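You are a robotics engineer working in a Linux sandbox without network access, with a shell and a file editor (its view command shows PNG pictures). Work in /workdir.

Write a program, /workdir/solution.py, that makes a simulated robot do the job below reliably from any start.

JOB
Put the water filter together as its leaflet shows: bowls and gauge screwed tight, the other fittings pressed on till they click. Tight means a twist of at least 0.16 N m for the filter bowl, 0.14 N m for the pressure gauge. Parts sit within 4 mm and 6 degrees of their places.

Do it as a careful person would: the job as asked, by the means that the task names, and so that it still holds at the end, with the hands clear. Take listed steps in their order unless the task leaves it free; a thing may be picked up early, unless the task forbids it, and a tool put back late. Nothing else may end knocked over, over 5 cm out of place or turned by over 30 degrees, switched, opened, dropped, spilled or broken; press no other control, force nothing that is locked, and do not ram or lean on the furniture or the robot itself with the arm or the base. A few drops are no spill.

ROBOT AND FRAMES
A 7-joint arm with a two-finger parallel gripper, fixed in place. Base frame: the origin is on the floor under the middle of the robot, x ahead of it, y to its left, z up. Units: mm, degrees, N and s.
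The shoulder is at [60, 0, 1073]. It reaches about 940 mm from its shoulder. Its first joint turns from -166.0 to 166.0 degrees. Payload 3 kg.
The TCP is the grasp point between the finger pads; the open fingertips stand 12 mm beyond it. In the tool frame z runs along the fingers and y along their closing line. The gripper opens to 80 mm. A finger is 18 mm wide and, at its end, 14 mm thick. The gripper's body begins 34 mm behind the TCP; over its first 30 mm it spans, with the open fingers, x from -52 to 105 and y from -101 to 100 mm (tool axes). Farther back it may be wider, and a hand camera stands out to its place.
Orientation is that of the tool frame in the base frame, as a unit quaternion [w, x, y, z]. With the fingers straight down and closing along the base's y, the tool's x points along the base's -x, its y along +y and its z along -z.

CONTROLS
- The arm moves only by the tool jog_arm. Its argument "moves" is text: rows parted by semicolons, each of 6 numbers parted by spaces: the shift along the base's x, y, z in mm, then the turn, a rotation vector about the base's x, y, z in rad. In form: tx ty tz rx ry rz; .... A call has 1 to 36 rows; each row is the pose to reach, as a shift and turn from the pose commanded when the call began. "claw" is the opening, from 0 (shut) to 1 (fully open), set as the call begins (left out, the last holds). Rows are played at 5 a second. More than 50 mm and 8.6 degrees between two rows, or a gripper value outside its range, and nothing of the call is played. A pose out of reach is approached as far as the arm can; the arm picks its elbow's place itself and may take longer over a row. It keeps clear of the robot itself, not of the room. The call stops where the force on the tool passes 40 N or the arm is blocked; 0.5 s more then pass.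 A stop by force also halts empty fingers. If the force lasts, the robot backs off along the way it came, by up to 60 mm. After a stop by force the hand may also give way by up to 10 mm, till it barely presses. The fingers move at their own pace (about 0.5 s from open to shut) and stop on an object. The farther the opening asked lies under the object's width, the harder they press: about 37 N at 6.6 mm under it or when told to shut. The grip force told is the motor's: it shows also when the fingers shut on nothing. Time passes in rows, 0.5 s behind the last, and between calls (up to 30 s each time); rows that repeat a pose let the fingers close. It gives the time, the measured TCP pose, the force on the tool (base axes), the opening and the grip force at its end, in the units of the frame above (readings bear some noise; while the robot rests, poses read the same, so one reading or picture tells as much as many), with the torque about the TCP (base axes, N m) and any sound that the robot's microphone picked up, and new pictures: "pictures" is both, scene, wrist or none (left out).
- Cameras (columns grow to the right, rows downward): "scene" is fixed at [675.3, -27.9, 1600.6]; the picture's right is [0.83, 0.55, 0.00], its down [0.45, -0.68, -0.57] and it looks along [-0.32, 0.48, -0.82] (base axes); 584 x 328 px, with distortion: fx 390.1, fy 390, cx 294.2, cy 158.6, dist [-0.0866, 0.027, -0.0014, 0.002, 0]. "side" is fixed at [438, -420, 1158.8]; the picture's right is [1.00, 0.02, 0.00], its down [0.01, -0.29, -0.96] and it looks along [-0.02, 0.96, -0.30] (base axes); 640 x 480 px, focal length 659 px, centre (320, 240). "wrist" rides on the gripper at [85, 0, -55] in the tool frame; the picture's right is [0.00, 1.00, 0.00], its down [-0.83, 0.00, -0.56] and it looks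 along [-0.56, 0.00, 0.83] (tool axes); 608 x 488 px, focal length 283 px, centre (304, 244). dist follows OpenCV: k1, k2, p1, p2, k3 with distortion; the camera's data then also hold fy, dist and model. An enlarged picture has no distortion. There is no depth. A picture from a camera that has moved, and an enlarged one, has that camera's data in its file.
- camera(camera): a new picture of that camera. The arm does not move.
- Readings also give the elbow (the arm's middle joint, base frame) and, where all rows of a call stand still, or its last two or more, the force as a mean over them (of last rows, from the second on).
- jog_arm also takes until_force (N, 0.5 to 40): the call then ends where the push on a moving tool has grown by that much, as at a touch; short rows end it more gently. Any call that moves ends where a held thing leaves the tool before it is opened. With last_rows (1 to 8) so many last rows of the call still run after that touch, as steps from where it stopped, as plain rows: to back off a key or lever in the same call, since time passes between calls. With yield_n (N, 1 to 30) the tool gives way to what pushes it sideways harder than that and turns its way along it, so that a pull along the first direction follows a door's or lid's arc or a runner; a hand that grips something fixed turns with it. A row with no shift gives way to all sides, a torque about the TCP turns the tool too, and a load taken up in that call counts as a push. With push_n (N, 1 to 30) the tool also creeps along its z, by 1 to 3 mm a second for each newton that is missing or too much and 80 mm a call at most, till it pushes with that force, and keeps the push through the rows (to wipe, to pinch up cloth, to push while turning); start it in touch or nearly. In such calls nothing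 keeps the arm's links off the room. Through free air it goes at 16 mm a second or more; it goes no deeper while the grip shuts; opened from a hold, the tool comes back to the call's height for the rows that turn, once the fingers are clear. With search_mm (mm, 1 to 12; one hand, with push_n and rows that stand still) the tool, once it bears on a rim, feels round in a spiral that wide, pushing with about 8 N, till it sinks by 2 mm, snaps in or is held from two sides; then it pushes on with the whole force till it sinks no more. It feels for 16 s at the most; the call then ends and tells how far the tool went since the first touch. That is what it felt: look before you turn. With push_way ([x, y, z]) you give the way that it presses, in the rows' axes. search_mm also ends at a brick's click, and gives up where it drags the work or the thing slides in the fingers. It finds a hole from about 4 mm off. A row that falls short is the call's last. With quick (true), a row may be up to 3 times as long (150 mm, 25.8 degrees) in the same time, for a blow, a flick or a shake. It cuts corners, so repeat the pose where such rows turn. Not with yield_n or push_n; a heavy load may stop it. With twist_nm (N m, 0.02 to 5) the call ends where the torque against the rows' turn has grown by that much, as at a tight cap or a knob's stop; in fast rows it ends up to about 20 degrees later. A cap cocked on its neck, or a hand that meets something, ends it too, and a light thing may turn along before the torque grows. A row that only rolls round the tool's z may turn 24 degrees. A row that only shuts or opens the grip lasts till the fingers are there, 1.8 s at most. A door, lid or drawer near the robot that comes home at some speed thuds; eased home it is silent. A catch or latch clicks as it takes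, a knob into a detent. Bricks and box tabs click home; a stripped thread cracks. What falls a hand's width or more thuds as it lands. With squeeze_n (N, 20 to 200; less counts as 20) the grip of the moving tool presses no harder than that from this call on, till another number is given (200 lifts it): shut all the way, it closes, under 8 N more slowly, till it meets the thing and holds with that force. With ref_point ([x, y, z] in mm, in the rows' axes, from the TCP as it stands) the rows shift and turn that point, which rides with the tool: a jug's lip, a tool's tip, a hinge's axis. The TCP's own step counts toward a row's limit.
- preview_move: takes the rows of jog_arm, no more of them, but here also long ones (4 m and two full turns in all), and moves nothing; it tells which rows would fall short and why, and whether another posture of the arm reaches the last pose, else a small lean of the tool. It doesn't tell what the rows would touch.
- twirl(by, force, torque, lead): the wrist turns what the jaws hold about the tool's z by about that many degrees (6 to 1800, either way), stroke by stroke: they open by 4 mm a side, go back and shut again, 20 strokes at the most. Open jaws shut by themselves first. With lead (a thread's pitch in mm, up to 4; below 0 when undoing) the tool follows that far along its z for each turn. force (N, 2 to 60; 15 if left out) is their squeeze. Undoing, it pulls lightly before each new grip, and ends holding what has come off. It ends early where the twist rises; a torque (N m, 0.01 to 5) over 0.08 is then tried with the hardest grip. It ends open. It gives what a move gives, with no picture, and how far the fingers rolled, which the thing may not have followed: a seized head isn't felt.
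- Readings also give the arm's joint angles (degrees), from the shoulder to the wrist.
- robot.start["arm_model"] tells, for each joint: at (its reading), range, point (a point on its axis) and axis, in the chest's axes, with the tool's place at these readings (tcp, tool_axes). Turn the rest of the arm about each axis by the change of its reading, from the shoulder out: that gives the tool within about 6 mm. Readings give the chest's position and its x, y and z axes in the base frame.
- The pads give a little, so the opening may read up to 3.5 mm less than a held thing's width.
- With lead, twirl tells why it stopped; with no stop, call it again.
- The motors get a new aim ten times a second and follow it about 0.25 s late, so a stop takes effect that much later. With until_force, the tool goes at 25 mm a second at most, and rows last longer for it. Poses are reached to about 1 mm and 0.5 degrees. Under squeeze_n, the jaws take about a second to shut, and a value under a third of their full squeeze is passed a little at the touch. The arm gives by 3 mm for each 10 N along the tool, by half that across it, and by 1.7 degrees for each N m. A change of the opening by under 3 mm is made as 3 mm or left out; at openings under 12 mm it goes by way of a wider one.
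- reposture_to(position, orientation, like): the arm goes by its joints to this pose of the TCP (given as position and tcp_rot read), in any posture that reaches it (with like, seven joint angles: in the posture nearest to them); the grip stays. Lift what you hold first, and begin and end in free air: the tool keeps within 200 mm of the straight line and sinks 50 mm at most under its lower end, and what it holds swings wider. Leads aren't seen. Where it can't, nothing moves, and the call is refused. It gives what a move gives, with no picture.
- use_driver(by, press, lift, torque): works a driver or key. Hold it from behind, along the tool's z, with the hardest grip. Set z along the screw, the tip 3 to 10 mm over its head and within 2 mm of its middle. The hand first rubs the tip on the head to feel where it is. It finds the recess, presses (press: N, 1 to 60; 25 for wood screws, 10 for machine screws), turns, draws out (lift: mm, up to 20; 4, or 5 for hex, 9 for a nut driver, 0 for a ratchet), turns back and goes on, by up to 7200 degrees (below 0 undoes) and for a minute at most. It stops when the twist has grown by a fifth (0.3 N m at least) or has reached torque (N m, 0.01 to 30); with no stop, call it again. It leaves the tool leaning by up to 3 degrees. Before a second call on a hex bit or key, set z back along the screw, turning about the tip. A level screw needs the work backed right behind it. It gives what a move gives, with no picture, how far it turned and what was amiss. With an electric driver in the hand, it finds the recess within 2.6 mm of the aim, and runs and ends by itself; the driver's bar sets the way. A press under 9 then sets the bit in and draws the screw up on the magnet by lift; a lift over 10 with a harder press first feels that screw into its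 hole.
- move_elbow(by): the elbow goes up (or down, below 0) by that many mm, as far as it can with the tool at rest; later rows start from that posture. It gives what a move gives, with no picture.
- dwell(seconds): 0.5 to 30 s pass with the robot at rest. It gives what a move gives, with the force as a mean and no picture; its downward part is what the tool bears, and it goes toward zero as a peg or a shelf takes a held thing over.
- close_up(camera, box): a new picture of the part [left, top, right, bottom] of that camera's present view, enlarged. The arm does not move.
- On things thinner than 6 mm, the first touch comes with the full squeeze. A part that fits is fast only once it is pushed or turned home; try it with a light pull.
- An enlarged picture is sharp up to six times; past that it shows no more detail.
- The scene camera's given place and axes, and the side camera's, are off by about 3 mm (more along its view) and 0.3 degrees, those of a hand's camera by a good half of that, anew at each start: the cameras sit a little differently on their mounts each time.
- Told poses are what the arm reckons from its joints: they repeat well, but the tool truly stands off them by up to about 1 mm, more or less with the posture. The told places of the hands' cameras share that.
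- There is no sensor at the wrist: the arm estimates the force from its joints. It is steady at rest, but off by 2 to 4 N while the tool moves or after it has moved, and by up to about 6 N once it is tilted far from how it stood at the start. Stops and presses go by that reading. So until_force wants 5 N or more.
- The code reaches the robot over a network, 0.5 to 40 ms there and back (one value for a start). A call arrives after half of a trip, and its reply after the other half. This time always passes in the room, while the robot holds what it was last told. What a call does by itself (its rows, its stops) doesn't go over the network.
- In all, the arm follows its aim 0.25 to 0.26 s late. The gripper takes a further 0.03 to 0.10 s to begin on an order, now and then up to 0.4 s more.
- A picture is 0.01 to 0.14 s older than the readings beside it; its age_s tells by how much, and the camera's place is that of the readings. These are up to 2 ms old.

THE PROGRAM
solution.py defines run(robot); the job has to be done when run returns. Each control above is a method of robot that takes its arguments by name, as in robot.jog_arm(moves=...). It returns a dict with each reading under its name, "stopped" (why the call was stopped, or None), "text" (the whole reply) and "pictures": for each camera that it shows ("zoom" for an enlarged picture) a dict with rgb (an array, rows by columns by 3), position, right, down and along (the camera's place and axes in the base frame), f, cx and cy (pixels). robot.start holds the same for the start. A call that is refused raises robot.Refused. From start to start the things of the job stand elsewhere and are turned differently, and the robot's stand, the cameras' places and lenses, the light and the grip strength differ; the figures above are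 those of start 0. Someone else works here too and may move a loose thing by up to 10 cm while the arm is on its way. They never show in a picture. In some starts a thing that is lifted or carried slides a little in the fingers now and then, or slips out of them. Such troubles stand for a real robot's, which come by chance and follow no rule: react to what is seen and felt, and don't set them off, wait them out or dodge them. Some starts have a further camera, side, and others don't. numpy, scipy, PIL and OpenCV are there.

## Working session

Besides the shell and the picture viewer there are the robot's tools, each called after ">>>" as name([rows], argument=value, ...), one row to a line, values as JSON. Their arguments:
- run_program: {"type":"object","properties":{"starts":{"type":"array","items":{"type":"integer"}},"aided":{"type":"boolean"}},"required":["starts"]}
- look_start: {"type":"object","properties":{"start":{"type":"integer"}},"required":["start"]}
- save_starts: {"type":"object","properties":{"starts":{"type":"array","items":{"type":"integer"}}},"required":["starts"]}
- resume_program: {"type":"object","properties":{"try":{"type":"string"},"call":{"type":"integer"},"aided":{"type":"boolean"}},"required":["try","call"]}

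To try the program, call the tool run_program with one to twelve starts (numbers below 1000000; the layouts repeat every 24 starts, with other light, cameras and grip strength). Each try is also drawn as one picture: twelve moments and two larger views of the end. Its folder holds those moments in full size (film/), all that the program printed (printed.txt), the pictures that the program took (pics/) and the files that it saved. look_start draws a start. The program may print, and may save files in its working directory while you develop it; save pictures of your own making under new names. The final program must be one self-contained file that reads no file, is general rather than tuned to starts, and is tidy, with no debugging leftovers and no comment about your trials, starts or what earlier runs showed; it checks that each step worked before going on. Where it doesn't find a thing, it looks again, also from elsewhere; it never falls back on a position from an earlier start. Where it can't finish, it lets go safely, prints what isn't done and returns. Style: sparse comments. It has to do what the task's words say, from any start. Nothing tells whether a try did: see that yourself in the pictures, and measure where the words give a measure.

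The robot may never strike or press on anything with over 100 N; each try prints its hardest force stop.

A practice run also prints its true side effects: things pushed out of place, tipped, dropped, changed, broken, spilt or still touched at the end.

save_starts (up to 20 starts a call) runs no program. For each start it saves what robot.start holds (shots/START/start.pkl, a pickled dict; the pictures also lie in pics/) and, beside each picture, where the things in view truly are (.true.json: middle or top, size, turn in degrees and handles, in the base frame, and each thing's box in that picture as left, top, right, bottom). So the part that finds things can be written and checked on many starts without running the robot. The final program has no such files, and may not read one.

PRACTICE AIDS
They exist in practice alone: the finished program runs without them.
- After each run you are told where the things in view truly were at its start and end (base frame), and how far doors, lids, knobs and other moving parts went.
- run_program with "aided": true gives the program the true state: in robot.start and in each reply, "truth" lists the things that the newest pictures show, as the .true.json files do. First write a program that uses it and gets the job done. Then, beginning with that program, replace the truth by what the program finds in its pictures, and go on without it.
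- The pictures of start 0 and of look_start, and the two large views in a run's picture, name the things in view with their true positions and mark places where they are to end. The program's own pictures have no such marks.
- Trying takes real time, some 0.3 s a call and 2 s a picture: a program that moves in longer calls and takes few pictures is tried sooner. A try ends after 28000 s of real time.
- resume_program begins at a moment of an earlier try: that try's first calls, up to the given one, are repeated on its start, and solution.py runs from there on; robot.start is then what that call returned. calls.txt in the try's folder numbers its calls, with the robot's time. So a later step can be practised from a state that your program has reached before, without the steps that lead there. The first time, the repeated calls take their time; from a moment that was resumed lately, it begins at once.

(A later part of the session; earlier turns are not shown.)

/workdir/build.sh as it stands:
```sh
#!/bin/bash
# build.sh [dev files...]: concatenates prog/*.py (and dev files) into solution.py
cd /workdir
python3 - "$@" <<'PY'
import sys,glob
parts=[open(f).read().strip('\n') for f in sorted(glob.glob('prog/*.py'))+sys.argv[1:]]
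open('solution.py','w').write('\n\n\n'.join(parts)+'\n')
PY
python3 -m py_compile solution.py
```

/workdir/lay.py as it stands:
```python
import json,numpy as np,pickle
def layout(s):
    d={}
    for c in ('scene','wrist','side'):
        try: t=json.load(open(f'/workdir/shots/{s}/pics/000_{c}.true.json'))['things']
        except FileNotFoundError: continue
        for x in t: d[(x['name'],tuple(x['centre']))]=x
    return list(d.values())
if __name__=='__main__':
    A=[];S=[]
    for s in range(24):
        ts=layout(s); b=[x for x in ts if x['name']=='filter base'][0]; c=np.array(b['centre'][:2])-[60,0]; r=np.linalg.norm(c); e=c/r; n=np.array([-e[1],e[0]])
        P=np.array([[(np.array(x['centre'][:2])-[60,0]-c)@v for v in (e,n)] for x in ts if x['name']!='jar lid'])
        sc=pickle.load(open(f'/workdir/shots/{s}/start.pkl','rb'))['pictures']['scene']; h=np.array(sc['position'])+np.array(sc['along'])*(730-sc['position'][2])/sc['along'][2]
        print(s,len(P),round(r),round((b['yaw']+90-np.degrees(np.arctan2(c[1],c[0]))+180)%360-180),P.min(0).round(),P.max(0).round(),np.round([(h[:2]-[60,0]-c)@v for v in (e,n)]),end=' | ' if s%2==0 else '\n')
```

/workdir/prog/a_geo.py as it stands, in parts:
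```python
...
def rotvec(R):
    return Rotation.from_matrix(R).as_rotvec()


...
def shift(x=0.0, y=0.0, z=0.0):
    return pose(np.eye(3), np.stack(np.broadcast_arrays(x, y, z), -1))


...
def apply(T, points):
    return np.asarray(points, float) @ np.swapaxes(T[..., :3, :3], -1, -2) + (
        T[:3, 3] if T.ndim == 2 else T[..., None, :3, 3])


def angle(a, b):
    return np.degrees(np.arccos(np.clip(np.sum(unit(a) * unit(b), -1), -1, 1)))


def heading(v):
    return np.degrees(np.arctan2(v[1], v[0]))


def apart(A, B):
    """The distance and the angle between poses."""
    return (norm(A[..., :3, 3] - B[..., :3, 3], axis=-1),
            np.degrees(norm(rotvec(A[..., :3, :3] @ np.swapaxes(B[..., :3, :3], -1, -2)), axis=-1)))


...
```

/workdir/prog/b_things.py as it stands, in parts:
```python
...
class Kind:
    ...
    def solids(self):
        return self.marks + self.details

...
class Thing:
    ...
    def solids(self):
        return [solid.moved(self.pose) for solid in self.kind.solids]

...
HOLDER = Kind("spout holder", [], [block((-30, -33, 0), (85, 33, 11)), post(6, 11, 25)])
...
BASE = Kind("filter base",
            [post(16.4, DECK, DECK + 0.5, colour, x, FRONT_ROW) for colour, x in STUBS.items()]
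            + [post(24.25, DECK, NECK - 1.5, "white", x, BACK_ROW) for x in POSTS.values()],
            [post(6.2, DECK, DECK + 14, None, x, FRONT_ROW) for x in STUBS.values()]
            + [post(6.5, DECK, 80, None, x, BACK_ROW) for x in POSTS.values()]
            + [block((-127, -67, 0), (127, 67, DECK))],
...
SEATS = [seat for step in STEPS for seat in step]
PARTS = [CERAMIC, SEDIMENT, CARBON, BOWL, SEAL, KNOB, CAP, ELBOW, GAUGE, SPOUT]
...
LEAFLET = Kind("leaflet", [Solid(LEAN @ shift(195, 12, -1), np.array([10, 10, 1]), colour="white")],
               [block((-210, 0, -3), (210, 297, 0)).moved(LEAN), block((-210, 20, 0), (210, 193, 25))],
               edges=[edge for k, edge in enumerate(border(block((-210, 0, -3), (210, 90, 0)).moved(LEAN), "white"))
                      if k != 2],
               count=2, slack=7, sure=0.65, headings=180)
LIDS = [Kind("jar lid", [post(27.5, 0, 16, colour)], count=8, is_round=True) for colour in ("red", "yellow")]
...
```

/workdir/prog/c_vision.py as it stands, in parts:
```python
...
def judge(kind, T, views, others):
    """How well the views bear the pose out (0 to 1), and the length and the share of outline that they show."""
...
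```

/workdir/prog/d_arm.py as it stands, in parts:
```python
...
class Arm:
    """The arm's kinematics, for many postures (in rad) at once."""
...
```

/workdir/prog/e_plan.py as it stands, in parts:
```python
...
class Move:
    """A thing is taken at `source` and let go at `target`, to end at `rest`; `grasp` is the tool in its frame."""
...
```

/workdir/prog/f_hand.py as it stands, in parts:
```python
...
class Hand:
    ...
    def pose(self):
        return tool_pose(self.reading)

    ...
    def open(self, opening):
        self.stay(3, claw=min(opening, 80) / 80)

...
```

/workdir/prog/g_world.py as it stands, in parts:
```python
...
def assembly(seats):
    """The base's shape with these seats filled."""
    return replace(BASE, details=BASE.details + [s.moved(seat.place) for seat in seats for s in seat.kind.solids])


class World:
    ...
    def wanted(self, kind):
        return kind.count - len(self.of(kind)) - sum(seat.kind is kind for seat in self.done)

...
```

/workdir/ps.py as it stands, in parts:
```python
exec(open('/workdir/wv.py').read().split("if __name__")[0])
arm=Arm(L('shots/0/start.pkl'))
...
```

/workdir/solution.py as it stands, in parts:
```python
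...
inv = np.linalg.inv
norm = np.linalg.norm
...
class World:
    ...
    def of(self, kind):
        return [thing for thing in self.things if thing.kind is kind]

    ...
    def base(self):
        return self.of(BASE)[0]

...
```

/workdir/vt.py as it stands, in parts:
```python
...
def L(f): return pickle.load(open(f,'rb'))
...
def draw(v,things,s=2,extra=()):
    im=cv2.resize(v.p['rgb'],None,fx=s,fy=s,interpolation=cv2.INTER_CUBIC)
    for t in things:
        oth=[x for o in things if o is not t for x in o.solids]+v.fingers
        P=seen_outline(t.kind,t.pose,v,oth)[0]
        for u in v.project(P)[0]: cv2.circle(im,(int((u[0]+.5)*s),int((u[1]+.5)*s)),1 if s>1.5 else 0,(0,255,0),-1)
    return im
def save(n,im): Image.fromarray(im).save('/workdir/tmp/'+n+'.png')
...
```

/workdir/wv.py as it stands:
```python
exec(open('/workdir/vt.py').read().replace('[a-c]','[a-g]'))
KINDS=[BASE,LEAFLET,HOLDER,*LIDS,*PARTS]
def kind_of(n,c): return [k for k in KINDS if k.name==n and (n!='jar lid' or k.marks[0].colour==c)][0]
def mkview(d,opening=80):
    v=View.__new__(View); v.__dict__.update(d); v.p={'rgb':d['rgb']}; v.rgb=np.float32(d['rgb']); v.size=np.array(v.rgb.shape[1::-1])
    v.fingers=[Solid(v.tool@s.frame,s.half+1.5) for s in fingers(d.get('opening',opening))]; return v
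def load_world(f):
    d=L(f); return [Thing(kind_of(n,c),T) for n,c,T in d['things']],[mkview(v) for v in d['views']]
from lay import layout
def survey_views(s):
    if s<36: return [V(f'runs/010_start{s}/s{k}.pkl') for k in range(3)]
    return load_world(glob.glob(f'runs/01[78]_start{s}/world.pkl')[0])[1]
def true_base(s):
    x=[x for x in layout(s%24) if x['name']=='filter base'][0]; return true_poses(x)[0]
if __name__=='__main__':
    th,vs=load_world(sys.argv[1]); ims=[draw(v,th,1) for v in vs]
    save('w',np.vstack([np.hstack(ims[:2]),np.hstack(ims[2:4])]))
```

```bash
cd /workdir && cat > dev/log.py <<'EOF'
import pickle, time, sys, traceback
np.set_printoptions(precision=1, suppress=True, linewidth=200)
ALL = [BASE, LEAFLET, HOLDER, *LIDS, *PARTS]
LOG, NCALL, JOB, STATES, LOOKS, RESUME = open("log.txt", "w"), [0], [None], [], [], None
def log(*a): print(*a, file=LOG, flush=True)
def kidx(k): return 0 if k.name == "filter base" else ALL.index(k)
def snapshot(job):
    w, m = job.world, job.held
    return dict(call=NCALL[0], things=[(kidx(t.kind), t.pose.copy(), SEATS.index(t.seat) if t.seat else None, t.turned) for t in w.things],
        done=[SEATS.index(s) for s in w.done], ground=w.ground, offset=job.hand.offset, gain=job.hand.gain, search_at=job.search_at, surveys=job.surveys,
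        arm=job.hand.arm.__dict__, held=m and (w.things.index(m.thing) if m.thing in w.things else None, SEATS.index(m.seat) if m.seat else None, m.goal, m.rest, m.source, m.target, m.grasp, m.thing.kind.grips.index(m.grip), m.cost))
def restore(job, s):
    w = job.world
    w.things = [Thing(ALL[k], T, None if i is None else SEATS[i], turned) for k, T, i, turned in s["things"]]
    w.done = [SEATS[i] for i in s["done"]]; w.ground = s["ground"]
    w.base = next((t for t in w.things if t.kind is BASE), None)
    if w.base: w.base.kind = assembly(w.done)
    job.hand.offset, job.hand.gain, job.search_at, job.surveys = s["offset"], s["gain"], s["search_at"], s["surveys"]
    if s["held"] and s["held"][0] is not None:
        i, seat, goal, rest, source, target, grasp, g, cost = s["held"]; t = w.things[i]
        job.held = Move(t, None if seat is None else SEATS[seat], goal, rest, source, target, grasp, t.kind.grips[g], cost)
CENTRE = {"filter base": (0,0,40), "seal": (0,0,6), "filter bowl": (0,0,66), "spout": (29.75,0,73), "inlet elbow": (7,0,16)}
def versus(thing):
    truth = JOB[0].hand.reading.get("truth") or []
    c = apply(thing.pose, CENTRE.get(thing.kind.name, thing.kind.middle))
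    ts = [t for t in truth if thing.kind.name in t["name"]]
    if not ts: return ""
    t = min(ts, key=lambda t: norm(c - t["centre"]))
    return f"err {c - t['centre']} tilt {angle(thing.pose[:3,2], Z):.1f}/{t['tilt']} yaw {heading(thing.pose[:2,0]):.1f}/{t['yaw']}"
def wrap(cls, name, before=None, after=None):
    f = getattr(cls, name)
    def g(self, *a, **k):
        x = before(self, *a, **k) if before else None
        r = f(self, *a, **k)
        if after: after(self, r, x, *a, **k)
        return r
    setattr(cls, name, g)
def after_call(h, r, x, control, **k):
    NCALL[0] += 1; d = h.reading
    opts = {a: (round(b, 2) if isinstance(b, float) else b) for a, b in k.items() if a not in ("moves", "push_way", "box")}
    extra = [l for l in d["text"].splitlines() if "heard" in l or "felt" in l or "search" in l]
    log(f"    #{NCALL[0]} t{d['time']} n{k.get('moves', '').count(';') + 1} {opts} p{d['position']} F{d['ft_force']} Tz{d['wrist_torque'][2]} w{d['width']} q3 {d['joint angles'][2]}", (r or "")[:110], *extra)
wrap(Hand, "call", after=after_call)
def after_look(h, view, x, box=None):
    if not box:
        d = dict(view.__dict__); d.pop("fingers"); d["rgb"] = np.uint8(np.clip(view.rgb, 0, 255)); d["opening"] = h.width
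        pickle.dump(dict(view=d, state=snapshot(JOB[0]), truth=h.reading.get("truth")), open(f"look{NCALL[0]:04d}.pkl", "wb"))
wrap(Hand, "look", after=after_look)
def after_follow(w, r, T, thing, views):
    s = judge(thing.kind, thing.pose, views, w.solids([thing]))
    if r is not None: log(f"  follow {thing.kind.name} {r} score {s[0]:.2f} share {s[2]:.2f} moved {thing.pose[:3,3] - T[:3,3]} {apart(T, thing.pose)[1]:.1f}", versus(thing))
wrap(World, "follow", lambda w, thing, views: thing.pose, after_follow)
def after_sight(job, r, grasp):
    m = job.held; c = shift(*m.thing.kind.middle); d = inv(m.grasp) @ c; e = inv(grasp) @ c
    log(f"  in hand: slid {d[:3,3] - e[:3,3]} turned {np.degrees(rotvec(d[:3,:3] @ e[:3,:3].T))}", versus(m.thing))
wrap(Job, "sight", lambda job: job.held.grasp, after_sight)
def lean_of(T): return int(angle(-T[:3, 2], Z))
def before_take(job, m): log(f"take {m.thing.kind.name} at {m.thing.middle} -> {m.goal} cost {m.cost:.1f} lean {lean_of(m.source @ m.grasp)},{lean_of(m.target @ m.grasp)} grip {m.thing.kind.grips.index(m.grip)}")
wrap(Job, "take", before_take)
wrap(Job, "screw", lambda job, t: log("screw", t.kind.name), lambda job, r, x, t: log(f"  screwed {t.turned:.0f}"))
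wrap(Job, "deliver", lambda job: log("deliver", job.held.thing.kind.name, job.held.goal))
wrap(Job, "survey", lambda job: log("survey"), lambda job, r, x: log("  missing", [k.name for k in PARTS if job.world.wanted(k) > 0], "leaflets", len(job.world.of(LEAFLET))))
wrap(Job, "recover", lambda job: log("TROUBLE", sys.exc_info()[1]))
def before_advance(job):
    STATES.append(snapshot(job)); pickle.dump(STATES, open("states.pkl", "wb")); log(f"[{len(STATES) - 1}] call {NCALL[0]} cpu {time.process_time():.0f}")
wrap(Job, "advance", before_advance)
_init = Job.__init__
def init(job, robot):
    JOB[0] = job
    if RESUME is None: return _init(job, robot)
    s = pickle.loads(RESUME); NCALL[0] = s["call"]
    def arm_init(a, start): a.__dict__.update(s["arm"])
    Arm.__init__ = arm_init; Hand.calibrate = lambda h: True
    robot.start["pictures"] = {"scene": dict(position=[0, 0, 2000], along=[0, 0, -1])}
    _init(job, robot); restore(job, s)
Job.__init__ = init
EOF
cat > resume.py <<'EOF'
# resume.py RUN K: writes dev/_resume.py for state K of that run; prints the call number
import sys,pickle,glob
s=pickle.load(open(glob.glob(f'/workdir/runs/{sys.argv[1]}*/states.pkl')[0],'rb'))[int(sys.argv[2])]
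open('/workdir/dev/_resume.py','w').write('RESUME = '+repr(pickle.dumps(s))+'\n'); print('call',s['call'])
EOF
./build.sh dev/log.py && export OMP_NUM_THREADS=1 && python3 ps.py 3 0
```

```text
3 14s s s s O K>t5(37,37) K W B B4(52,37) B>t12(15,0) B4(45,44) G/4:52 kn cap5(22,22) E>t10(22,52) E sp OK17
0 16s s s s O K W B>t7(7,7) B4(45,44) B>t8(39,52) B B>t11(14,0) B4(45,45) G/5:52 kn cap4(22,22) E>t11(45,30) E sp OK18
```

>>> run_program(starts=[0], aided=true)

```text
start 0: the program ran to its end; ended at 901 s after 382 calls; force stops 0; side effects: wf bowl2 on the floor; picture: runs/019_start0/film.png
truly, at the start (base frame, mm): filter base middle [495.0, 502.0, 770.0], turned -45.0 degrees; cartridge seal middle [585.0, 605.0, 736.0], turned -55.0 degrees; sediment cartridge middle [394.0, 775.0, 777.0], turned -69.0 degrees; cartridge seal middle [317.0, 581.0, 736.0], turned 133.0 degrees; carbon cartridge middle [296.0, 528.0, 777.0], turned 125.0 degrees; cartridge seal middle [647.0, 545.0, 736.0], turned -104.0 degrees; ceramic cartridge middle [221.0, 416.0, 777.0], turned -96.0 degrees; filter bowl middle [731.0, 458.0, 758.0], turned 122.0 degrees; filter bowl middle [666.0, 370.0, 758.0], turned -35.0 degrees; filter bowl middle [554.0, 288.0, 758.0], turned 130.0 degrees; inlet elbow middle [350.0, 373.0, 740.0], turned -155.0 degrees; pressure gauge middle [392.0, 426.0, 744.0], turned 144.0 degrees; drain cap middle [107.0, 531.0, 740.0], turned -15.0 degrees; tap knob middle [147.0, 607.0, 742.0], turned -176.0 degrees; filter spout middle [491.0, 214.0, 815.0], turned -31.0 degrees
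truly, at the end (base frame, mm): filter base middle [486.0, 494.0, 770.0], turned -48.0 degrees; cartridge seal middle [562.0, 449.0, 784.0], turned -167.0 degrees; sediment cartridge middle [449.0, 575.0, 837.0], turned 63.0 degrees; cartridge seal middle [505.0, 512.0, 784.0], turned 18.0 degrees; carbon cartridge middle [505.0, 511.0, 837.0], turned 32.0 degrees; cartridge seal middle [449.0, 575.0, 784.0], turned 140.0 degrees; ceramic cartridge middle [562.0, 448.0, 837.0], turned 82.0 degrees; filter bowl middle [449.0, 575.0, 828.0], turned 11.0 degrees; filter bowl middle [506.0, 512.0, 828.0], turned -33.0 degrees; filter bowl middle [82.0, 411.0, 28.0], turned 135.0 degrees; inlet elbow middle [350.0, 373.0, 740.0], turned -155.0 degrees; pressure gauge middle [392.0, 426.0, 744.0], turned 144.0 degrees; drain cap middle [107.0, 531.0, 740.0], turned -15.0 degrees; tap knob middle [147.0, 607.0, 742.0], turned -176.0 degrees; filter spout middle [491.0, 214.0, 815.0], turned -31.0 degrees; water filter leaflet middle [704.0, 706.0, 863.0], turned -44.0 degrees
Trouble: seal isn't where it was
Trouble: stopped in row 8: it sank and bears again, or is held from two sides; the commanded pose is now the measured one
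Trouble: stopped in row 8: it sank and bears again, or is held from two sides; the commanded pose is now the measured one
Trouble: stopped in row 8: it sank and bears again, or is held from two sides; the commanded pose is now the measured one
Trouble: stopped in row 8: it sank and bears again, or is held from two sides; the commanded pose is now the measured one
Trouble: stopped in row 8: it sank and bears again, or is held from two sides; the commanded pose is now the measured one
Trouble: stopped in row 8: it sank and bears again, or is held from two sides; the commanded pose is now the measured one
Trouble: stopped in row 8: it sank and bears again, or is held from two sides; the commanded pose is now the measured one
Trouble: no room to put the seal down
Trouble: stopped in row 8: it sank and bears again, or is held from two sides; the commanded pose is now the measured one
Trouble: filter bowl isn't where it was
Trouble: no filter bowl is to be seen
Not done: filter bowl, pressure gauge, tap knob, drain cap, inlet elbow, spout
```

```bash
cd /workdir && grep -v "^    #" runs/019_start0/log.txt | cut -c1-170 | head -150
```

```text
[0] call 3 cpu 0
survey
  follow filter base True score 0.77 share 3.87 moved [-0.2 -0.2  0. ] 0.0 err [ 0.3 -1.1  0. ] tilt 0.0/0 yaw -44.9/-45.0
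  missing [] leaflets 2
[1] call 12 cpu 45
take seal at [585. 604. 736.] -> seat cost 1.1 lean 14,14 grip 0
  follow seal True score 0.91 share 1.00 moved [-0.9 -0.4 -0. ] 0.0 err [-0.1 -0.8 -0. ] tilt 0.0/0 yaw 0.0/-104.0
  follow seal False score 0.00 share 1.00 moved [0. 0. 0.] 0.0 err [-62.  59.  -0.] tilt 0.0/0 yaw -0.0/-104.0
TROUBLE seal isn't where it was
[2] call 17 cpu 46
survey
  follow filter base True score 0.76 share 1.00 moved [-0.3 -0.3 -0. ] 0.0 err [-0.  -1.4  0. ] tilt 0.0/0 yaw -44.9/-45.0
  follow filter base True score 0.74 share 3.92 moved [-0.1  0.2  0. ] 0.0 err [-0.1 -1.2  0. ] tilt 0.0/0 yaw -44.9/-45.0
  follow jar lid True score 0.98 share 3.02 moved [-0.1 -0.3 -0. ] 0.0 
  follow jar lid True score 0.78 share 2.67 moved [-1.   0.6 -0. ] 0.0 
  follow jar lid True score 0.97 share 2.36 moved [ 0.  -0.2 -0. ] 0.0 
  follow jar lid True score 0.80 share 3.58 moved [-0.4 -0.1  0. ] 0.0 
  follow jar lid True score 0.97 share 3.00 moved [-0.1 -0.2 -0. ] 0.0 
  follow jar lid True score 0.92 share 2.51 moved [ 0.  -0.2 -0. ] 0.0 
  follow ceramic cartridge True score 0.88 share 2.93 moved [ 0.3 -0.2 -0. ] 0.0 err [ 0.4 -1.7  0.5] tilt 0.0/0 yaw -0.0/-96.0
  follow sediment cartridge True score 0.94 share 3.10 moved [-0.2 -0.3 -0. ] 0.0 err [-1.1 -2.1  0.5] tilt 0.0/0 yaw 0.0/-69.0
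  follow carbon cartridge True score 0.65 share 2.99 moved [-0.6 -0.4 -0. ] 0.0 err [ 0.1 -2.6  0.5] tilt 0.0/0 yaw 0.0/125.0
  follow filter bowl True score 0.85 share 2.95 moved [-0.4  0.1 -0. ] 0.1 err [ 0.6 -0.5  0.5] tilt 90.0/90 yaw -57.8/122.0
  follow filter bowl True score 0.70 share 3.24 moved [-0.3  0.1  0. ] 0.1 err [ 0.2 -0.9  0.5] tilt 90.0/90 yaw 144.9/-35.0
  follow filter bowl True score 0.61 share 3.40 moved [ 0.1  0.3 -0. ] 0.3 err [-1.9 -3.6  0.5] tilt 90.0/90 yaw -29.1/130.0
  follow seal True score 0.98 share 4.00 moved [0.3 0.2 0. ] 0.0 err [ 0.2 -0.6 -0. ] tilt 0.0/0 yaw -0.0/-104.0
  follow seal True score 0.97 share 3.30 moved [-0.3 -0.2 -0. ] 0.0 err [-0.2 -1.4 -0. ] tilt 0.0/0 yaw -0.0/133.0
  follow tap knob True score 0.94 share 2.11 moved [-0.4 -0.3 -0. ] 0.0 err [-0.6 -1.9 -0.1] tilt 0.0/0 yaw 0.0/-176.0
  follow drain cap True score 0.92 share 0.66 moved [-1.5 -0.9 -0. ] 0.0 err [-1.3 -2.  -0.1] tilt 0.0/0 yaw 0.0/-15.0
  follow inlet elbow True score 0.80 share 1.93 moved [-0.2 -0.1  0. ] 0.9 err [-0.5 -2.  -0. ] tilt 90.0/91 yaw 24.8/-155.0
  follow pressure gauge True score 0.66 share 1.98 moved [-0.3 -0.   0. ] 0.0 err [ 0.5 -1.3  0.1] tilt 0.0/0 yaw 0.0/144.0
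  follow spout True score 0.63 share 2.52 moved [-0.3  0.4  0. ] 0.2 err [-0.  -1.1 -0.5] tilt 0.0/1 yaw -30.5/-31.0
  missing [] leaflets 2
[3] call 25 cpu 49
take seal at [647.2 544.4 736. ] -> seat cost 1.6 lean 15,14 grip 0
  follow filter bowl False score 0.29 share 0.42 moved [0. 0. 0.] 0.0 err [ 0.6 -0.5  0.5] tilt 90.0/90 yaw -57.8/122.0
  follow filter bowl True score 0.55 share 0.44 moved [ 0.9  0.7 -0. ] 0.3 err [ 0.9 -0.4  0.5] tilt 90.0/90 yaw 144.1/-35.0
  follow seal True score 0.90 share 1.00 moved [ 0.1 -0.  -0. ] 0.0 err [-0.9 -1.  -0. ] tilt 0.0/0 yaw 0.0/-47.0
  follow seal True score 0.91 share 1.00 moved [-0.6 -0.  -0. ] 0.0 err [-0.4 -0.7 -0. ] tilt 0.0/0 yaw -0.0/-104.0
[4] call 32 cpu 50
deliver seal seat
  follow filter base True score 0.86 share 0.54 moved [ 0.4  0.4 -0. ] 0.0 err [ 0.3 -0.9  0. ] tilt 0.0/0 yaw -44.9/-45.0
  in hand: slid [-5.2 -0.6  5. ] turned [  0.5 -10.5   0.1] err [ 2.9 -3.1 -6.2] tilt 10.6/0 yaw -30.3/32.0
  follow filter base True score 0.88 share 0.46 moved [ 0.4 -0.2 -0. ] 0.1 err [ 0.7 -1.   0. ] tilt 0.0/0 yaw -45.0/-45.0
  in hand: slid [-0.6  0.2  0.3] turned [-0.2 -3.5 -0.1] err [ 2.8 -2.5 -6.8] tilt 3.9/10 yaw -30.1/32.0
TROUBLE stopped in row 8: it sank and bears again, or is held from two sides; the commanded pose is now the measured one
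[5] call 42 cpu 51
deliver seal seat
  follow filter base True score 0.77 share 0.74 moved [-0.3  0.8 -0. ] 0.2 err [ 0.4 -0.3  0. ] tilt 0.0/0 yaw -44.8/-45.0
  in hand: slid [ 3.5  0.5 -4.2] turned [-0.5  4.5 -0.2] err [ 1.3  0.1 -2.5] tilt 4.4/4 yaw -0.1/63.0
  follow filter base True score 0.78 share 0.74 moved [-0.1 -0.2 -0. ] 0.0 err [ 0.3 -0.5  0. ] tilt 0.0/0 yaw -44.8/-45.0
  in hand: slid [ 0.2 -0.1 -0. ] turned [0.1 1.1 0. ] err [ 1.5 -0.2 -2. ] tilt 1.1/2 yaw 0.3/63.0
TROUBLE stopped in row 8: it sank and bears again, or is held from two sides; the commanded pose is now the measured one
[6] call 51 cpu 51
deliver seal seat
  follow filter base True score 0.87 share 0.80 moved [-0.9  0.   0. ] 0.0 err [-0.6 -0.4  0. ] tilt 0.0/0 yaw -44.8/-45.0
  in hand: slid [-0.1  0.6 -0.4] turned [-0.4  1.8 -0.2] err [-0.6  0.5 -1.9] tilt 1.9/1 yaw 104.9/170.0
  follow filter base True score 0.92 share 0.69 moved [-0.  -0.2  0. ] 0.0 err [-0.6 -0.6  0. ] tilt 0.0/0 yaw -44.8/-45.0
  in hand: slid [-0.1  0.2  0.3] turned [-0.1  0.9 -0.1] err [-0.7  1.  -2.2] tilt 1.0/2 yaw 105.4/170.0
TROUBLE stopped in row 8: it sank and bears again, or is held from two sides; the commanded pose is now the measured one
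[7] call 60 cpu 52
deliver seal seat
  follow filter base True score 0.79 share 0.88 moved [ 0.6 -0.   0. ] 0.0 err [ 0.  -0.6  0. ] tilt 0.0/0 yaw -44.8/-45.0
  in hand: slid [ 1.3 -0.8 -0.4] turned [0.6 2.8 0.2] err [ 1.1 -0.1 -1. ] tilt 2.9/0 yaw 15.3/82.0
  follow filter base True score 0.80 share 0.82 moved [-0.1  0.  -0. ] 0.0 err [-0.  -0.6  0. ] tilt 0.0/0 yaw -44.8/-45.0
  in hand: slid [-0.4  0.   0.3] turned [-0.1 -0.2 -0. ] err [ 1.   0.1 -1.4] tilt 0.4/3 yaw 14.9/82.0
TROUBLE stopped in row 8: it sank and bears again, or is held from two sides; the commanded pose is now the measured one
[8] call 69 cpu 52
deliver seal seat
  follow filter base True score 0.86 share 0.92 moved [-0.6  0.2 -0. ] 0.1 err [-0.6 -0.3  0. ] tilt 0.0/0 yaw -44.7/-45.0
  in hand: slid [ 0.6  0.5 -0.1] turned [-0.6  3.3 -0.2] err [-0.2  0.9 -1.9] tilt 3.6/1 yaw 75.1/143.0
  follow filter base True score 0.90 share 0.76 moved [ 0.2 -0.1  0. ] 0.0 err [-0.4 -0.4  0.1] tilt 0.0/0 yaw -44.7/-45.0
  in hand: slid [-0.2 -0.1  0.1] turned [ 0.  -0.4  0. ] err [ 0.5  0.7 -1.3] tilt 0.7/4 yaw 75.4/144.0
TROUBLE stopped in row 8: it sank and bears again, or is held from two sides; the commanded pose is now the measured one
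[9] call 78 cpu 53
deliver seal seat
  follow filter base True score 0.83 share 0.92 moved [-0.2 -0.1 -0. ] 0.1 err [-0.6 -0.5  0. ] tilt 0.0/0 yaw -44.8/-45.0
  in hand: slid [ 1.  -0.  -0.4] turned [ 0.1  2.8 -0. ] err [-0.4 -0.  -1.5] tilt 3.0/0 yaw 45.3/115.0
  follow filter base True score 0.86 share 0.77 moved [0.5 0.2 0. ] 0.0 err [-0.1 -0.2  0.1] tilt 0.0/0 yaw -44.8/-45.0
  in hand: slid [-0.8 -0.2  0.2] turned [ 0.1 -0.6  0. ] err [ 0.8  1.2 -1.3] tilt 0.8/4 yaw 44.8/114.0
TROUBLE stopped in row 8: it sank and bears again, or is held from two sides; the commanded pose is now the measured one
[10] call 87 cpu 53
deliver seal seat
  follow filter base True score 0.88 share 0.84 moved [-1.2 -0.8  0. ] 0.5 err [-0.3 -0.   0.1] tilt 0.0/0 yaw -44.2/-44.0
  in hand: slid [ 0.8  0.3 -0.3] turned [-0.4  2.3 -0.1] err [ 0.2  0.6 -0.8] tilt 2.1/0 yaw 74.9/145.0
  follow filter base True score 0.87 share 0.73 moved [0.3 0.  0. ] 0.0 err [-0.1 -0.   0.1] tilt 0.0/0 yaw -44.2/-44.0
  in hand: slid [-0.5 -0.4  0. ] turned [0.4 0.4 0.1] err [ 0.4  1.1 -1.5] tilt 0.5/2 yaw 75.7/145.0
[11] call 98 cpu 54
take seal at [316.8 579.6 736. ] -> seat cost 1.7 lean 7,7 grip 1
  follow carbon cartridge True score 0.85 share 1.00 moved [-0.8  1.9 -0.1] 0.0 err [-0.6 -0.7  0.4] tilt 0.0/0 yaw 0.0/125.0
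  follow tap knob True score 0.75 share 0.56 moved [-0.5  1.4  0. ] 0.0 err [-1.  -0.5 -0.1] tilt 0.0/0 yaw 0.0/-176.0
  follow seal True score 0.91 share 1.00 moved [-0.4  1.6 -0. ] 0.0 err [-0.6  0.1 -0. ] tilt 0.0/0 yaw 0.0/133.0
[12] call 105 cpu 55
deliver seal seat
  follow filter base True score 0.80 share 0.74 moved [-2.8 -1.4 -0. ] 0.9 err [-0.8 -0.5  0.1] tilt 0.0/0 yaw -43.3/-43.0
  in hand: slid [-5.6  0.4  4.5] turned [-0.3 -4.1 -0. ] err [-3.2  4.3 -5.7] tilt 4.2/0 yaw 120.5/149.0
  follow filter base True score 0.82 share 0.71 moved [-0.1 -0.1 -0. ] 0.0 err [-0.9 -0.6  0.1] tilt 0.0/0 yaw -43.3/-43.0
  in hand: slid [-1.5  0.4  1.5] turned [-0.4 -3.5 -0.1] err [-4.1  4.  -7. ] tilt 3.2/4 yaw 121.9/150.0
TROUBLE stopped in row 8: it sank and bears again, or is held from two sides; the commanded pose is now the measured one
[13] call 116 cpu 55
deliver seal seat
  follow filter base True score 0.74 share 0.95 moved [0.4 0.6 0. ] 0.0 err [-0.5  0.   0.1] tilt 0.0/0 yaw -43.3/-43.0
  in hand: slid [ 1.5 -0.5 -4.6] turned [  0.3 -11.4   0.2] err [ 1.4  3.8 -4.3] tilt 11.4/27 yaw 61.9/102.0
  follow filter base True score 0.80 share 0.89 moved [-0.3  0.3 -0. ] 0.0 err [-0.8  0.3  0.1] tilt 0.0/0 yaw -43.3/-43.0
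  in hand: slid [-0.   0.1  0.2] turned [-0.2 -5.9 -0.1] err [ 0.8  2.4 -5.4] tilt 6.0/16 yaw 61.6/99.0
TROUBLE no room to put the seal down
[14] call 122 cpu 56
deliver seal seat
  follow filter base True score 0.80 share 0.75 moved [-0.1 -0.3 -0. ] 0.0 err [-0.9  0.1  0.1] tilt 0.0/0 yaw -43.3/-43.0
  in hand: slid [-0.4 -0.2  0.4] turned [ 0.1 -3.6  0.1] err [-1.4  2.1 -5.5] tilt 3.8/10 yaw 106.8/144.0
  follow filter base True score 0.81 share 0.71 moved [ 0.   0.2 -0. ] 0.0 err [-0.9  0.2  0.1] tilt 0.0/0 yaw -43.3/-43.0
  in hand: slid [ 0.1  0.3 -0.2] turned [-0.3 -2.  -0.2] err [-1.2  1.4 -5.4] tilt 2.3/7 yaw 106.8/143.0
TROUBLE stopped in row 8: it sank and bears again, or is held from two sides; the commanded pose is now the measured one
[15] call 131 cpu 56
deliver seal seat
  follow filter base True score 0.86 share 0.78 moved [ 0.9 -0.  -0. ] 0.0 err [ 0.  -0.8  0.1] tilt 0.0/0 yaw -43.3/-43.0
  in hand: slid [ 3.4 -0.8 -2.1] turned [ 0.4 -3.   0.3] err [ 0.9 -0.9 -2.2] tilt 3.4/4 yaw -13.1/23.0
  follow filter base True score 0.87 share 0.72 moved [ 0.1 -0.1 -0. ] 0.0 err [ 0.1 -0.9  0.1] tilt 0.0/0 yaw -43.3/-43.0
  in hand: slid [ 0.5 -0.  -0.3] turned [ 0.1 -0.6  0.1] err [ 0.7 -0.6 -1.1] tilt 0.7/1 yaw -13.1/23.0
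[16] call 140 cpu 57
take seal at [532.1 672.  736. ] -> seat cost 1.6 lean 22,22 grip 0
  follow sediment cartridge True score 0.49 share 0.29 moved [-3.6  1.1  0. ] 0.0 err [-4.7 -1.   0.5] tilt 0.0/0 yaw 0.0/-69.0
  follow seal True score 0.90 share 1.00 moved [-0.   0.3 -0. ] 0.0 err [-0.9 -0.6 -0. ] tilt 0.0/0 yaw 0.0/-47.0
[17] call 148 cpu 57
deliver seal seat
  follow filter base True score 0.66 share 0.54 moved [-1.1 -0.2 -0. ] 0.0 err [-1.  -1.1  0.1] tilt 0.0/0 yaw -43.3/-43.0
  in hand: slid [-3.4  0.7  4.1] turned [-0.5 -8.6 -0.2] err [-1.1  1.4 -5.3] tilt 8.5/0 yaw 106.8/-165.0
  follow filter base True score 0.66 share 0.49 moved [-0.2 -0.  -0. ] 0.0 err [-1.2 -1.1  0.1] tilt 0.0/0 yaw -43.2/-43.0
  in hand: slid [ 0.3 -0.1 -0.2] turned [ 0.  -2.3  0. ] err [-1.2  0.6 -5.1] tilt 2.6/8 yaw 106.8/-165.0
[18] call 159 cpu 58
take sediment cartridge at [389.3 774.  777.5] -> seat cost 0.9 lean 22,22 grip 0
  follow sediment cartridge True score 0.96 share 1.00 moved [ 4.4  0.2 -0. ] 0.0 err [-0.3 -0.7  0.5] tilt 0.0/0 yaw -0.0/-69.0
[19] call 166 cpu 58
deliver sediment cartridge seat
  follow filter base True score 0.64 share 0.54 moved [-1.8 -4.2 -0. ] 2.1 err [-1.  -0.4  0.1] tilt 0.0/0 yaw -45.3/-46.0
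  in hand: slid [-1.1 -0.   0.6] turned [ 0.2 -0.4 -0.1] err [-1.8 -1.1  0.1] tilt 0.4/0 yaw -163.4/67.0
  follow filter base True score 0.61 share 0.47 moved [-0.2 -0.2 -0. ] 0.0 err [-1.2 -0.6  0.1] tilt 0.0/0 yaw -45.3/-46.0
  in hand: slid [0.2 0.3 0.2] turned [ 0.2 -1.3 -0.1] err [-0.5 -0.4  0.1] tilt 1.2/1 yaw -165.4/65.0
[20] call 176 cpu 59
take ceramic cartridge at [221.4 414.3 777.5] -> seat cost 0.0 lean 0,0 grip 0
  follow drain cap True score 0.89 share 0.62 moved [-0.3  1.1  0. ] 0.0 err [-1.6 -0.8 -0.1] tilt 0.0/0 yaw 0.0/-15.0
  follow inlet elbow True score 0.93 share 0.68 moved [0.1 0.8 0. ] 0.4 err [-0.5 -1.2 -0. ] tilt 90.0/91 yaw 25.2/-155.0
  follow pressure gauge True score 0.63 share 0.39 moved [-0.3  0.8  0. ] 0.0 err [ 0.1 -0.5  0.1] tilt 0.0/0 yaw -0.0/144.0
  follow ceramic cartridge True score 0.81 share 1.00 moved [-0.7  1.1 -0. ] 0.0 err [-0.4 -0.6  0.5] tilt 0.0/0 yaw 0.0/-96.0
[21] call 183 cpu 60
deliver ceramic cartridge seat
  follow filter base True score 0.73 share 0.84 moved [ 0.1 -0.3  0. ] 0.2 err [-1.1 -0.9  0.1] tilt 0.0/0 yaw -45.5/-46.0
  in hand: slid [0.4 0.2 0.3] turned [-0.1 -1.6  0. ] err [ 0.1 -0.7 -0.8] tilt 1.7/0 yaw 59.7/84.0
  follow filter base True score 0.76 share 0.78 moved [-0.   0.5  0. ] 0.0 err [-1.1 -0.4  0.1] tilt 0.0/0 yaw -45.5/-46.0
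  in hand: slid [-0.1  0.4 -0.1] turned [ 0.  -0.1  0. ] err [-0.5  0.4 -0.8] tilt 0.3/1 yaw 59.6/84.0
```

View /workdir/runs/019_start0/film.png

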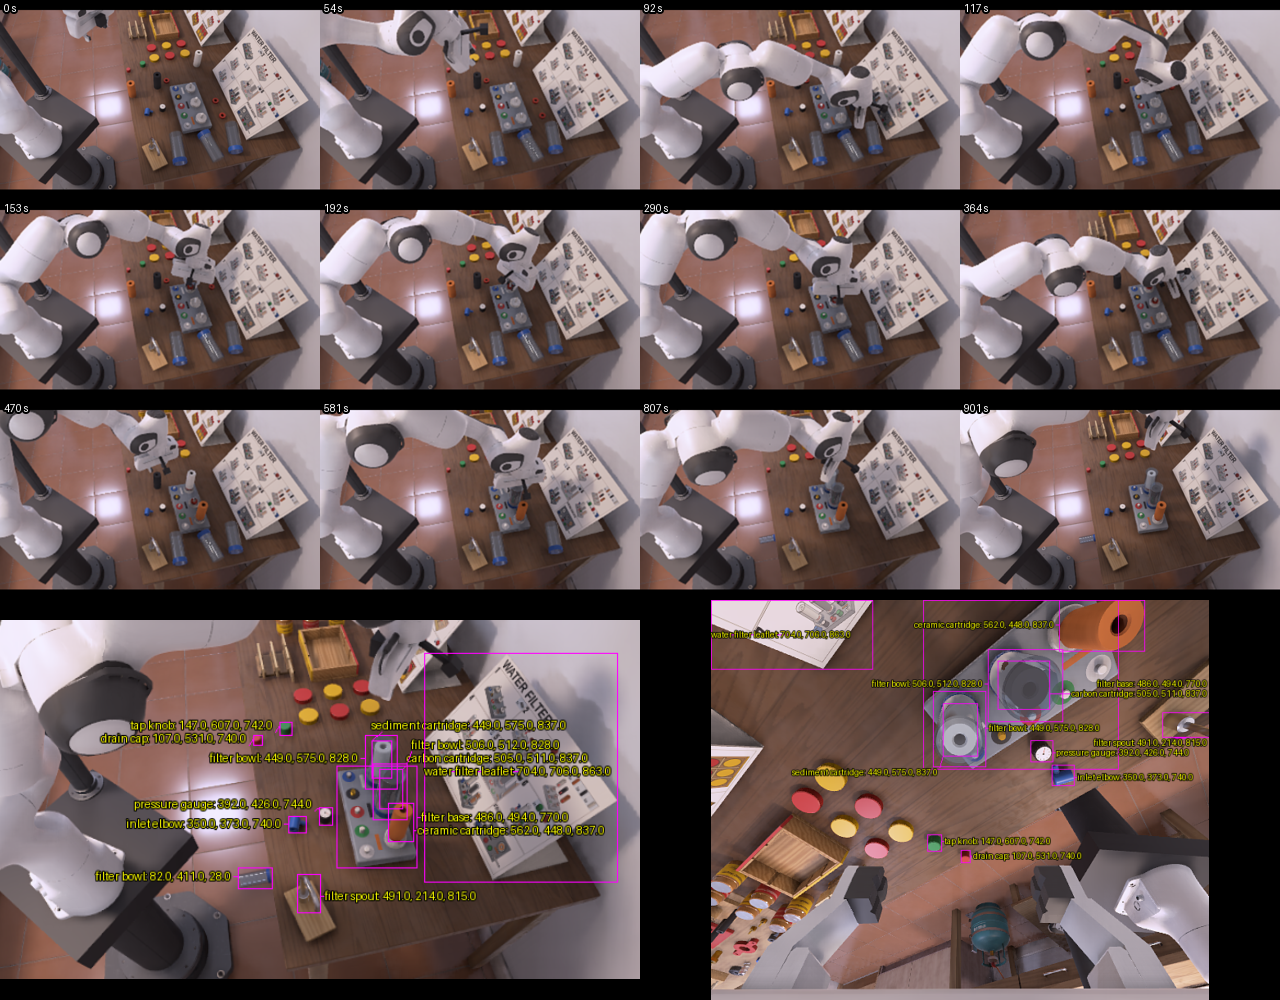

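```bash
cd /workdir && grep -v "^    #" runs/019_start0/log.txt | cut -c1-150 | sed -n '158,260p' | grep -v "jar lid" | grep -v "moved.*err.*share 3" | head -75
cat > lk.py <<'EOF'
# lk.py RUN CALL[:x0,y0,x1,y1] ... : draws the looks with the believed state (after the next snapshot if 'a' suffix)
exec(open('/workdir/wv.py').read().split("if __name__")[0])
ALL = [BASE, LEAFLET, HOLDER, *LIDS, *PARTS]
def load_look(run,call):
    d=L(glob.glob(f'/workdir/runs/{run}*/look{call:04d}.pkl')[0]); s=d['state']; v=mkview(d['view'])
    th=[Thing(ALL[k],T,None if i is None else SEATS[i]) for k,T,i,_ in s['things']]
    for t in th:
        if t.kind is BASE: t.kind=assembly([SEATS[i] for i in s['done']])
    held=None
    if s['held'] and s['held'][0] is not None: held=th[s['held'][0]]; held.pose=v.tool@inv(s['held'][6])
    return v,th,held,d
def looks(run): return sorted(int(f[-8:-4]) for f in glob.glob(f'/workdir/runs/{run}*/look*.pkl'))
if __name__=='__main__':
    ims=[]; cols=int(sys.argv[2])
    for a in sys.argv[3:]:
        c,*box=a.split(':'); v,th,held,d=load_look(sys.argv[1],int(c))
        if box:
            x0,y0,x1,y1=map(int,box[0].split(',')); s=int(box[1]) if len(box)>1 else 2; im=draw(v,th,s)[y0*s:y1*s,x0*s:x1*s]
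        else: im=draw(v,th,1)
        ims.append(np.ascontiguousarray(im)); cv2.putText(ims[-1],c,(3,14),0,0.5,(255,255,0),1)
    while len(ims)%cols: ims.append(ims[0]*0)
    save('lk',np.vstack([np.hstack(ims[i:i+cols]) for i in range(0,len(ims),cols)]))
EOF
ls runs/019_start0/look* | sed 's/.*look0*//;s/.pkl//' | tr '\n' ' '; python3 lk.py 019 3 34:220,260,390,440:2 107:220,260,390,440:2 150:220,260,390,440:2
```

```text
  in hand: slid [1.2 0.1 0.9] turned [ 0.  -1.1 -0. ] err [-0.1  1.  -1.2] tilt 1.2/0 yaw 59.7/35.0
  follow filter base True score 0.77 share 0.80 moved [-0.1 -0.   0.1] 0.0 err [-0.7 -0.6  0.1] tilt 0.1/0 yaw -45.5/-46.0
  in hand: slid [ 0.5  0.2 -0.7] turned [ 0.1 -0.5  0. ] err [-0.4 -0.1 -0.2] tilt 0.1/1 yaw 59.3/34.0
[24] call 209 cpu 63
take filter bowl at [666.9 369.6 758.5] -> seat cost 7.4 lean 39,52 grip 0
  follow filter bowl True score 0.54 share 0.77 moved [-1.4 -0.6 -0. ] 1.2 err [ 0.4 -0.4  0.5] tilt 90.0/90 yaw -59.2/122.0
  follow filter bowl True score 0.69 share 0.31 moved [0.  0.1 0. ] 1.2 err [-0.8 -2.6  0.5] tilt 90.0/90 yaw 111.3/130.0
  follow filter bowl True score 0.51 share 0.83 moved [-1.3 -1.  -0. ] 0.6 err [ 0.  -0.9  0.5] tilt 90.0/90 yaw 142.2/-35.0
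[25] call 216 cpu 67
deliver filter bowl seat
  in hand: slid [-1.4  0.5  2.3] turned [-0.  -1.1  0. ] err [-1.9 -0.2 -0.3] tilt 0.9/0 yaw 164.2/-31.0
  in hand: slid [-0.1  0.1 -0. ] turned [ 0.3  0.7 -0.4] err [-1.9  0.2 -0.4] tilt 1.1/1 yaw 164.7/-30.0
[26] call 227 cpu 67
screw filter bowl
  follow pressure gauge True score 0.51 share 0.62 moved [-0.3 -0.6  0. ] 0.0 err [-0.1 -1.1  0.1] tilt 0.0/0 yaw -0.0/144.0
  follow filter base True score 0.72 share 0.36 moved [-0.  -0.5 -0. ] 0.0 err [-0.7 -1.1  0.1] tilt 0.1/0 yaw -45.5/-46.0
  screwed 721
[27] call 269 cpu 68
take filter bowl at [553.2 285.4 758.5] -> table cost 8.4 lean 7,82 grip 0
  follow spout True score 0.60 share 0.38 moved [ 0.1 -5.6  0. ] 9.2 err [ 2.1 -2.3 -0.5] tilt 0.0/1 yaw -21.3/-31.0
  follow filter bowl True score 0.47 share 0.81 moved [ 0.3 -0.5 -0. ] 1.4 err [ 0.7 -2.1  0.5] tilt 90.0/90 yaw 130.0/130.0
[28] call 277 cpu 72
deliver filter bowl table
  in hand: slid [-1.2  1.4 -0.3] turned [-0.1 -0.4 -0.7] err [-1.2 -0.7 -1.9] tilt 1.1/0 yaw 134.6/134.0
  in hand: slid [-0.3 -0.2  0. ] turned [0.  0.  0.2] err [-0.8 -0.6 -1.9] tilt 0.3/1 yaw 135.1/135.0
[29] call 287 cpu 72
take filter bowl at [197.2 512.9 796. ] -> seat cost 0.0 lean 0,0 grip 0
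  follow tap knob True score 0.80 share 0.60 moved [ 0.2 -0.3  0. ] 0.0 err [-0.9 -0.9 -0.1] tilt 0.0/0 yaw -0.0/-176.0
  follow drain cap True score 0.52 share 0.62 moved [ 0.8 -0.4 -0. ] 0.0 err [-0.9 -1.2 -0.1] tilt 0.0/0 yaw -0.0/-15.0
  follow filter bowl False score 0.25 share 0.79 moved [0. 0. 0.] 0.0 err [-1.8 -0.1  0. ] tilt 0.0/0 yaw 0.0/134.0
TROUBLE filter bowl isn't where it was
[30] call 292 cpu 73
survey
  follow filter base True score 0.68 share 0.61 moved [ 1.1 -0.5  0. ] 0.7 err [ 1.4 -0.5  0.1] tilt 0.1/0 yaw -46.2/-46.0
  follow filter base True score 0.70 share 2.59 moved [-0.8 -0.2  0. ] 0.0 err [ 0.6 -0.8  0.1] tilt 0.1/0 yaw -46.2/-46.0
  follow filter bowl True score 0.83 share 2.09 moved [ 1.6  0.7 -0. ] 1.5 err [ 0.5 -0.6  0.5] tilt 90.0/90 yaw -57.8/122.0
  follow tap knob True score 0.96 share 2.06 moved [ 0.4 -0.4  0. ] 0.0 err [-0.5 -1.4 -0.1] tilt 0.0/0 yaw -0.0/-176.0
  follow drain cap True score 0.96 share 1.99 moved [ 0.3 -0.5 -0. ] 0.0 err [-0.5 -1.7 -0.1] tilt 0.0/0 yaw -0.0/-15.0
  follow inlet elbow True score 0.89 share 2.77 moved [ 0.5 -0.7  0. ] 0.0 err [ 0.  -1.9 -0. ] tilt 90.0/91 yaw 25.2/-155.0
  follow pressure gauge True score 0.68 share 2.39 moved [ 0.9 -0.2  0. ] 0.0 err [ 0.7 -1.3  0.1] tilt 0.0/0 yaw -0.0/144.0
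  follow spout True score 0.61 share 1.77 moved [1.9 4.2 0. ] 8.6 err [ 2.1 -2.2 -0.5] tilt 0.0/1 yaw -29.9/-31.0
  missing ['filter bowl'] leaflets 2
[31] call 300 cpu 80
take filter bowl at [731.5 457.4 758.5] -> table cost 10.9 lean 14,0 grip 3
  follow filter bowl True score 0.46 share 0.83 moved [-1.3  0.9 -0. ] 0.2 err [-0.9  0.3  0.5] tilt 90.0/90 yaw -57.6/122.0
[32] call 308 cpu 82
deliver filter bowl table
  in hand: slid [-3.1  0.3  1.8] turned [ 0.  -1.4 -0.1] err [-0.4 -2.5 -0.9] tilt 91.5/90 yaw 74.6/-30.0
  in hand: slid [ 0.2 -0.1  0.2] turned [ 0.  -0.5 -0.1] err [-0.9 -2.4 -1.7] tilt 90.6/89 yaw 69.0/-35.0
[33] call 319 cpu 83
take filter bowl at [197.2 512.9 758.5] -> seat cost 4.0 lean 52,37 grip 0
  follow tap knob True score 0.86 share 0.26 moved [-0.5  1.7 -0. ] 0.0 err [-1.1  0.4 -0.1] tilt 0.0/0 yaw -0.0/-176.0
  follow drain cap True score 0.91 share 0.61 moved [-0.7  1.6 -0. ] 0.0 err [-1.2 -0.1 -0.1] tilt 0.0/0 yaw -0.0/-15.0
  follow filter bowl True score 0.50 share 0.85 moved [ 1.5  0.1 -0. ] 0.5 err [-0.8  0.7  0.5] tilt 90.0/90 yaw 58.5/-32.0
[34] call 327 cpu 83
deliver filter bowl seat
  in hand: slid [-2.3  1.3  2.1] turned [-0.6  1.9  0.5] err [-1.8 -0.1 -0.5] tilt 1.9/0 yaw 178.9/11.0
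  in hand: slid [-0.2 -0.2 -0.2] turned [-0.   0.1 -0. ] err [-2.5 -0.4  0.2] tilt 0.1/2 yaw 178.9/11.0
[35] call 338 cpu 84
screw filter bowl
  follow pressure gauge True score 0.57 share 0.53 moved [-0.6  0.4  0. ] 0.0 err [ 0.2 -0.8  0.1] tilt 0.0/0 yaw -0.0/144.0
  follow filter base True score 0.51 share 0.28 moved [ 0.7  0.5 -0. ] 0.4 err [-0.7 -1.3  0.1] tilt 0.1/0 yaw -46.6/-47.0
  screwed 719
[36] call 380 cpu 85
TROUBLE no filter bowl is to be seen
6 8 10 12 16 19 21 23 25 29 35 38 44 47 53 56 62 65 71 74 80 83 89 92 102 107 110 118 121 124 127 133 136 145 150 153 163 169 172 180 186 189 197 202 205 213 219 223 231 274 280 283 291 294 296 298 300 305 312 315 324 330 334 342 Traceback (most recent call last):
  File "/workdir/lk.py", line 16, in <module>
    c,*box=a.split(':'); v,th,held,d=load_look(sys.argv[1],int(c))
                                     ~~~~~~~~~^^^^^^^^^^^^^^^^^^^^
  File "/workdir/lk.py", line 5, in load_look
    d=L(glob.glob(f'/workdir/runs/{run}*/look{call:04d}.pkl')[0]); s=d['state']; v=mkview(d['view'])
        ~~~~~~~~~~~~~~~~~~~~~~~~~~~~~~~~~~~~~~~~~~~~~~~~~~~~~^^^
IndexError: list index out of range
```

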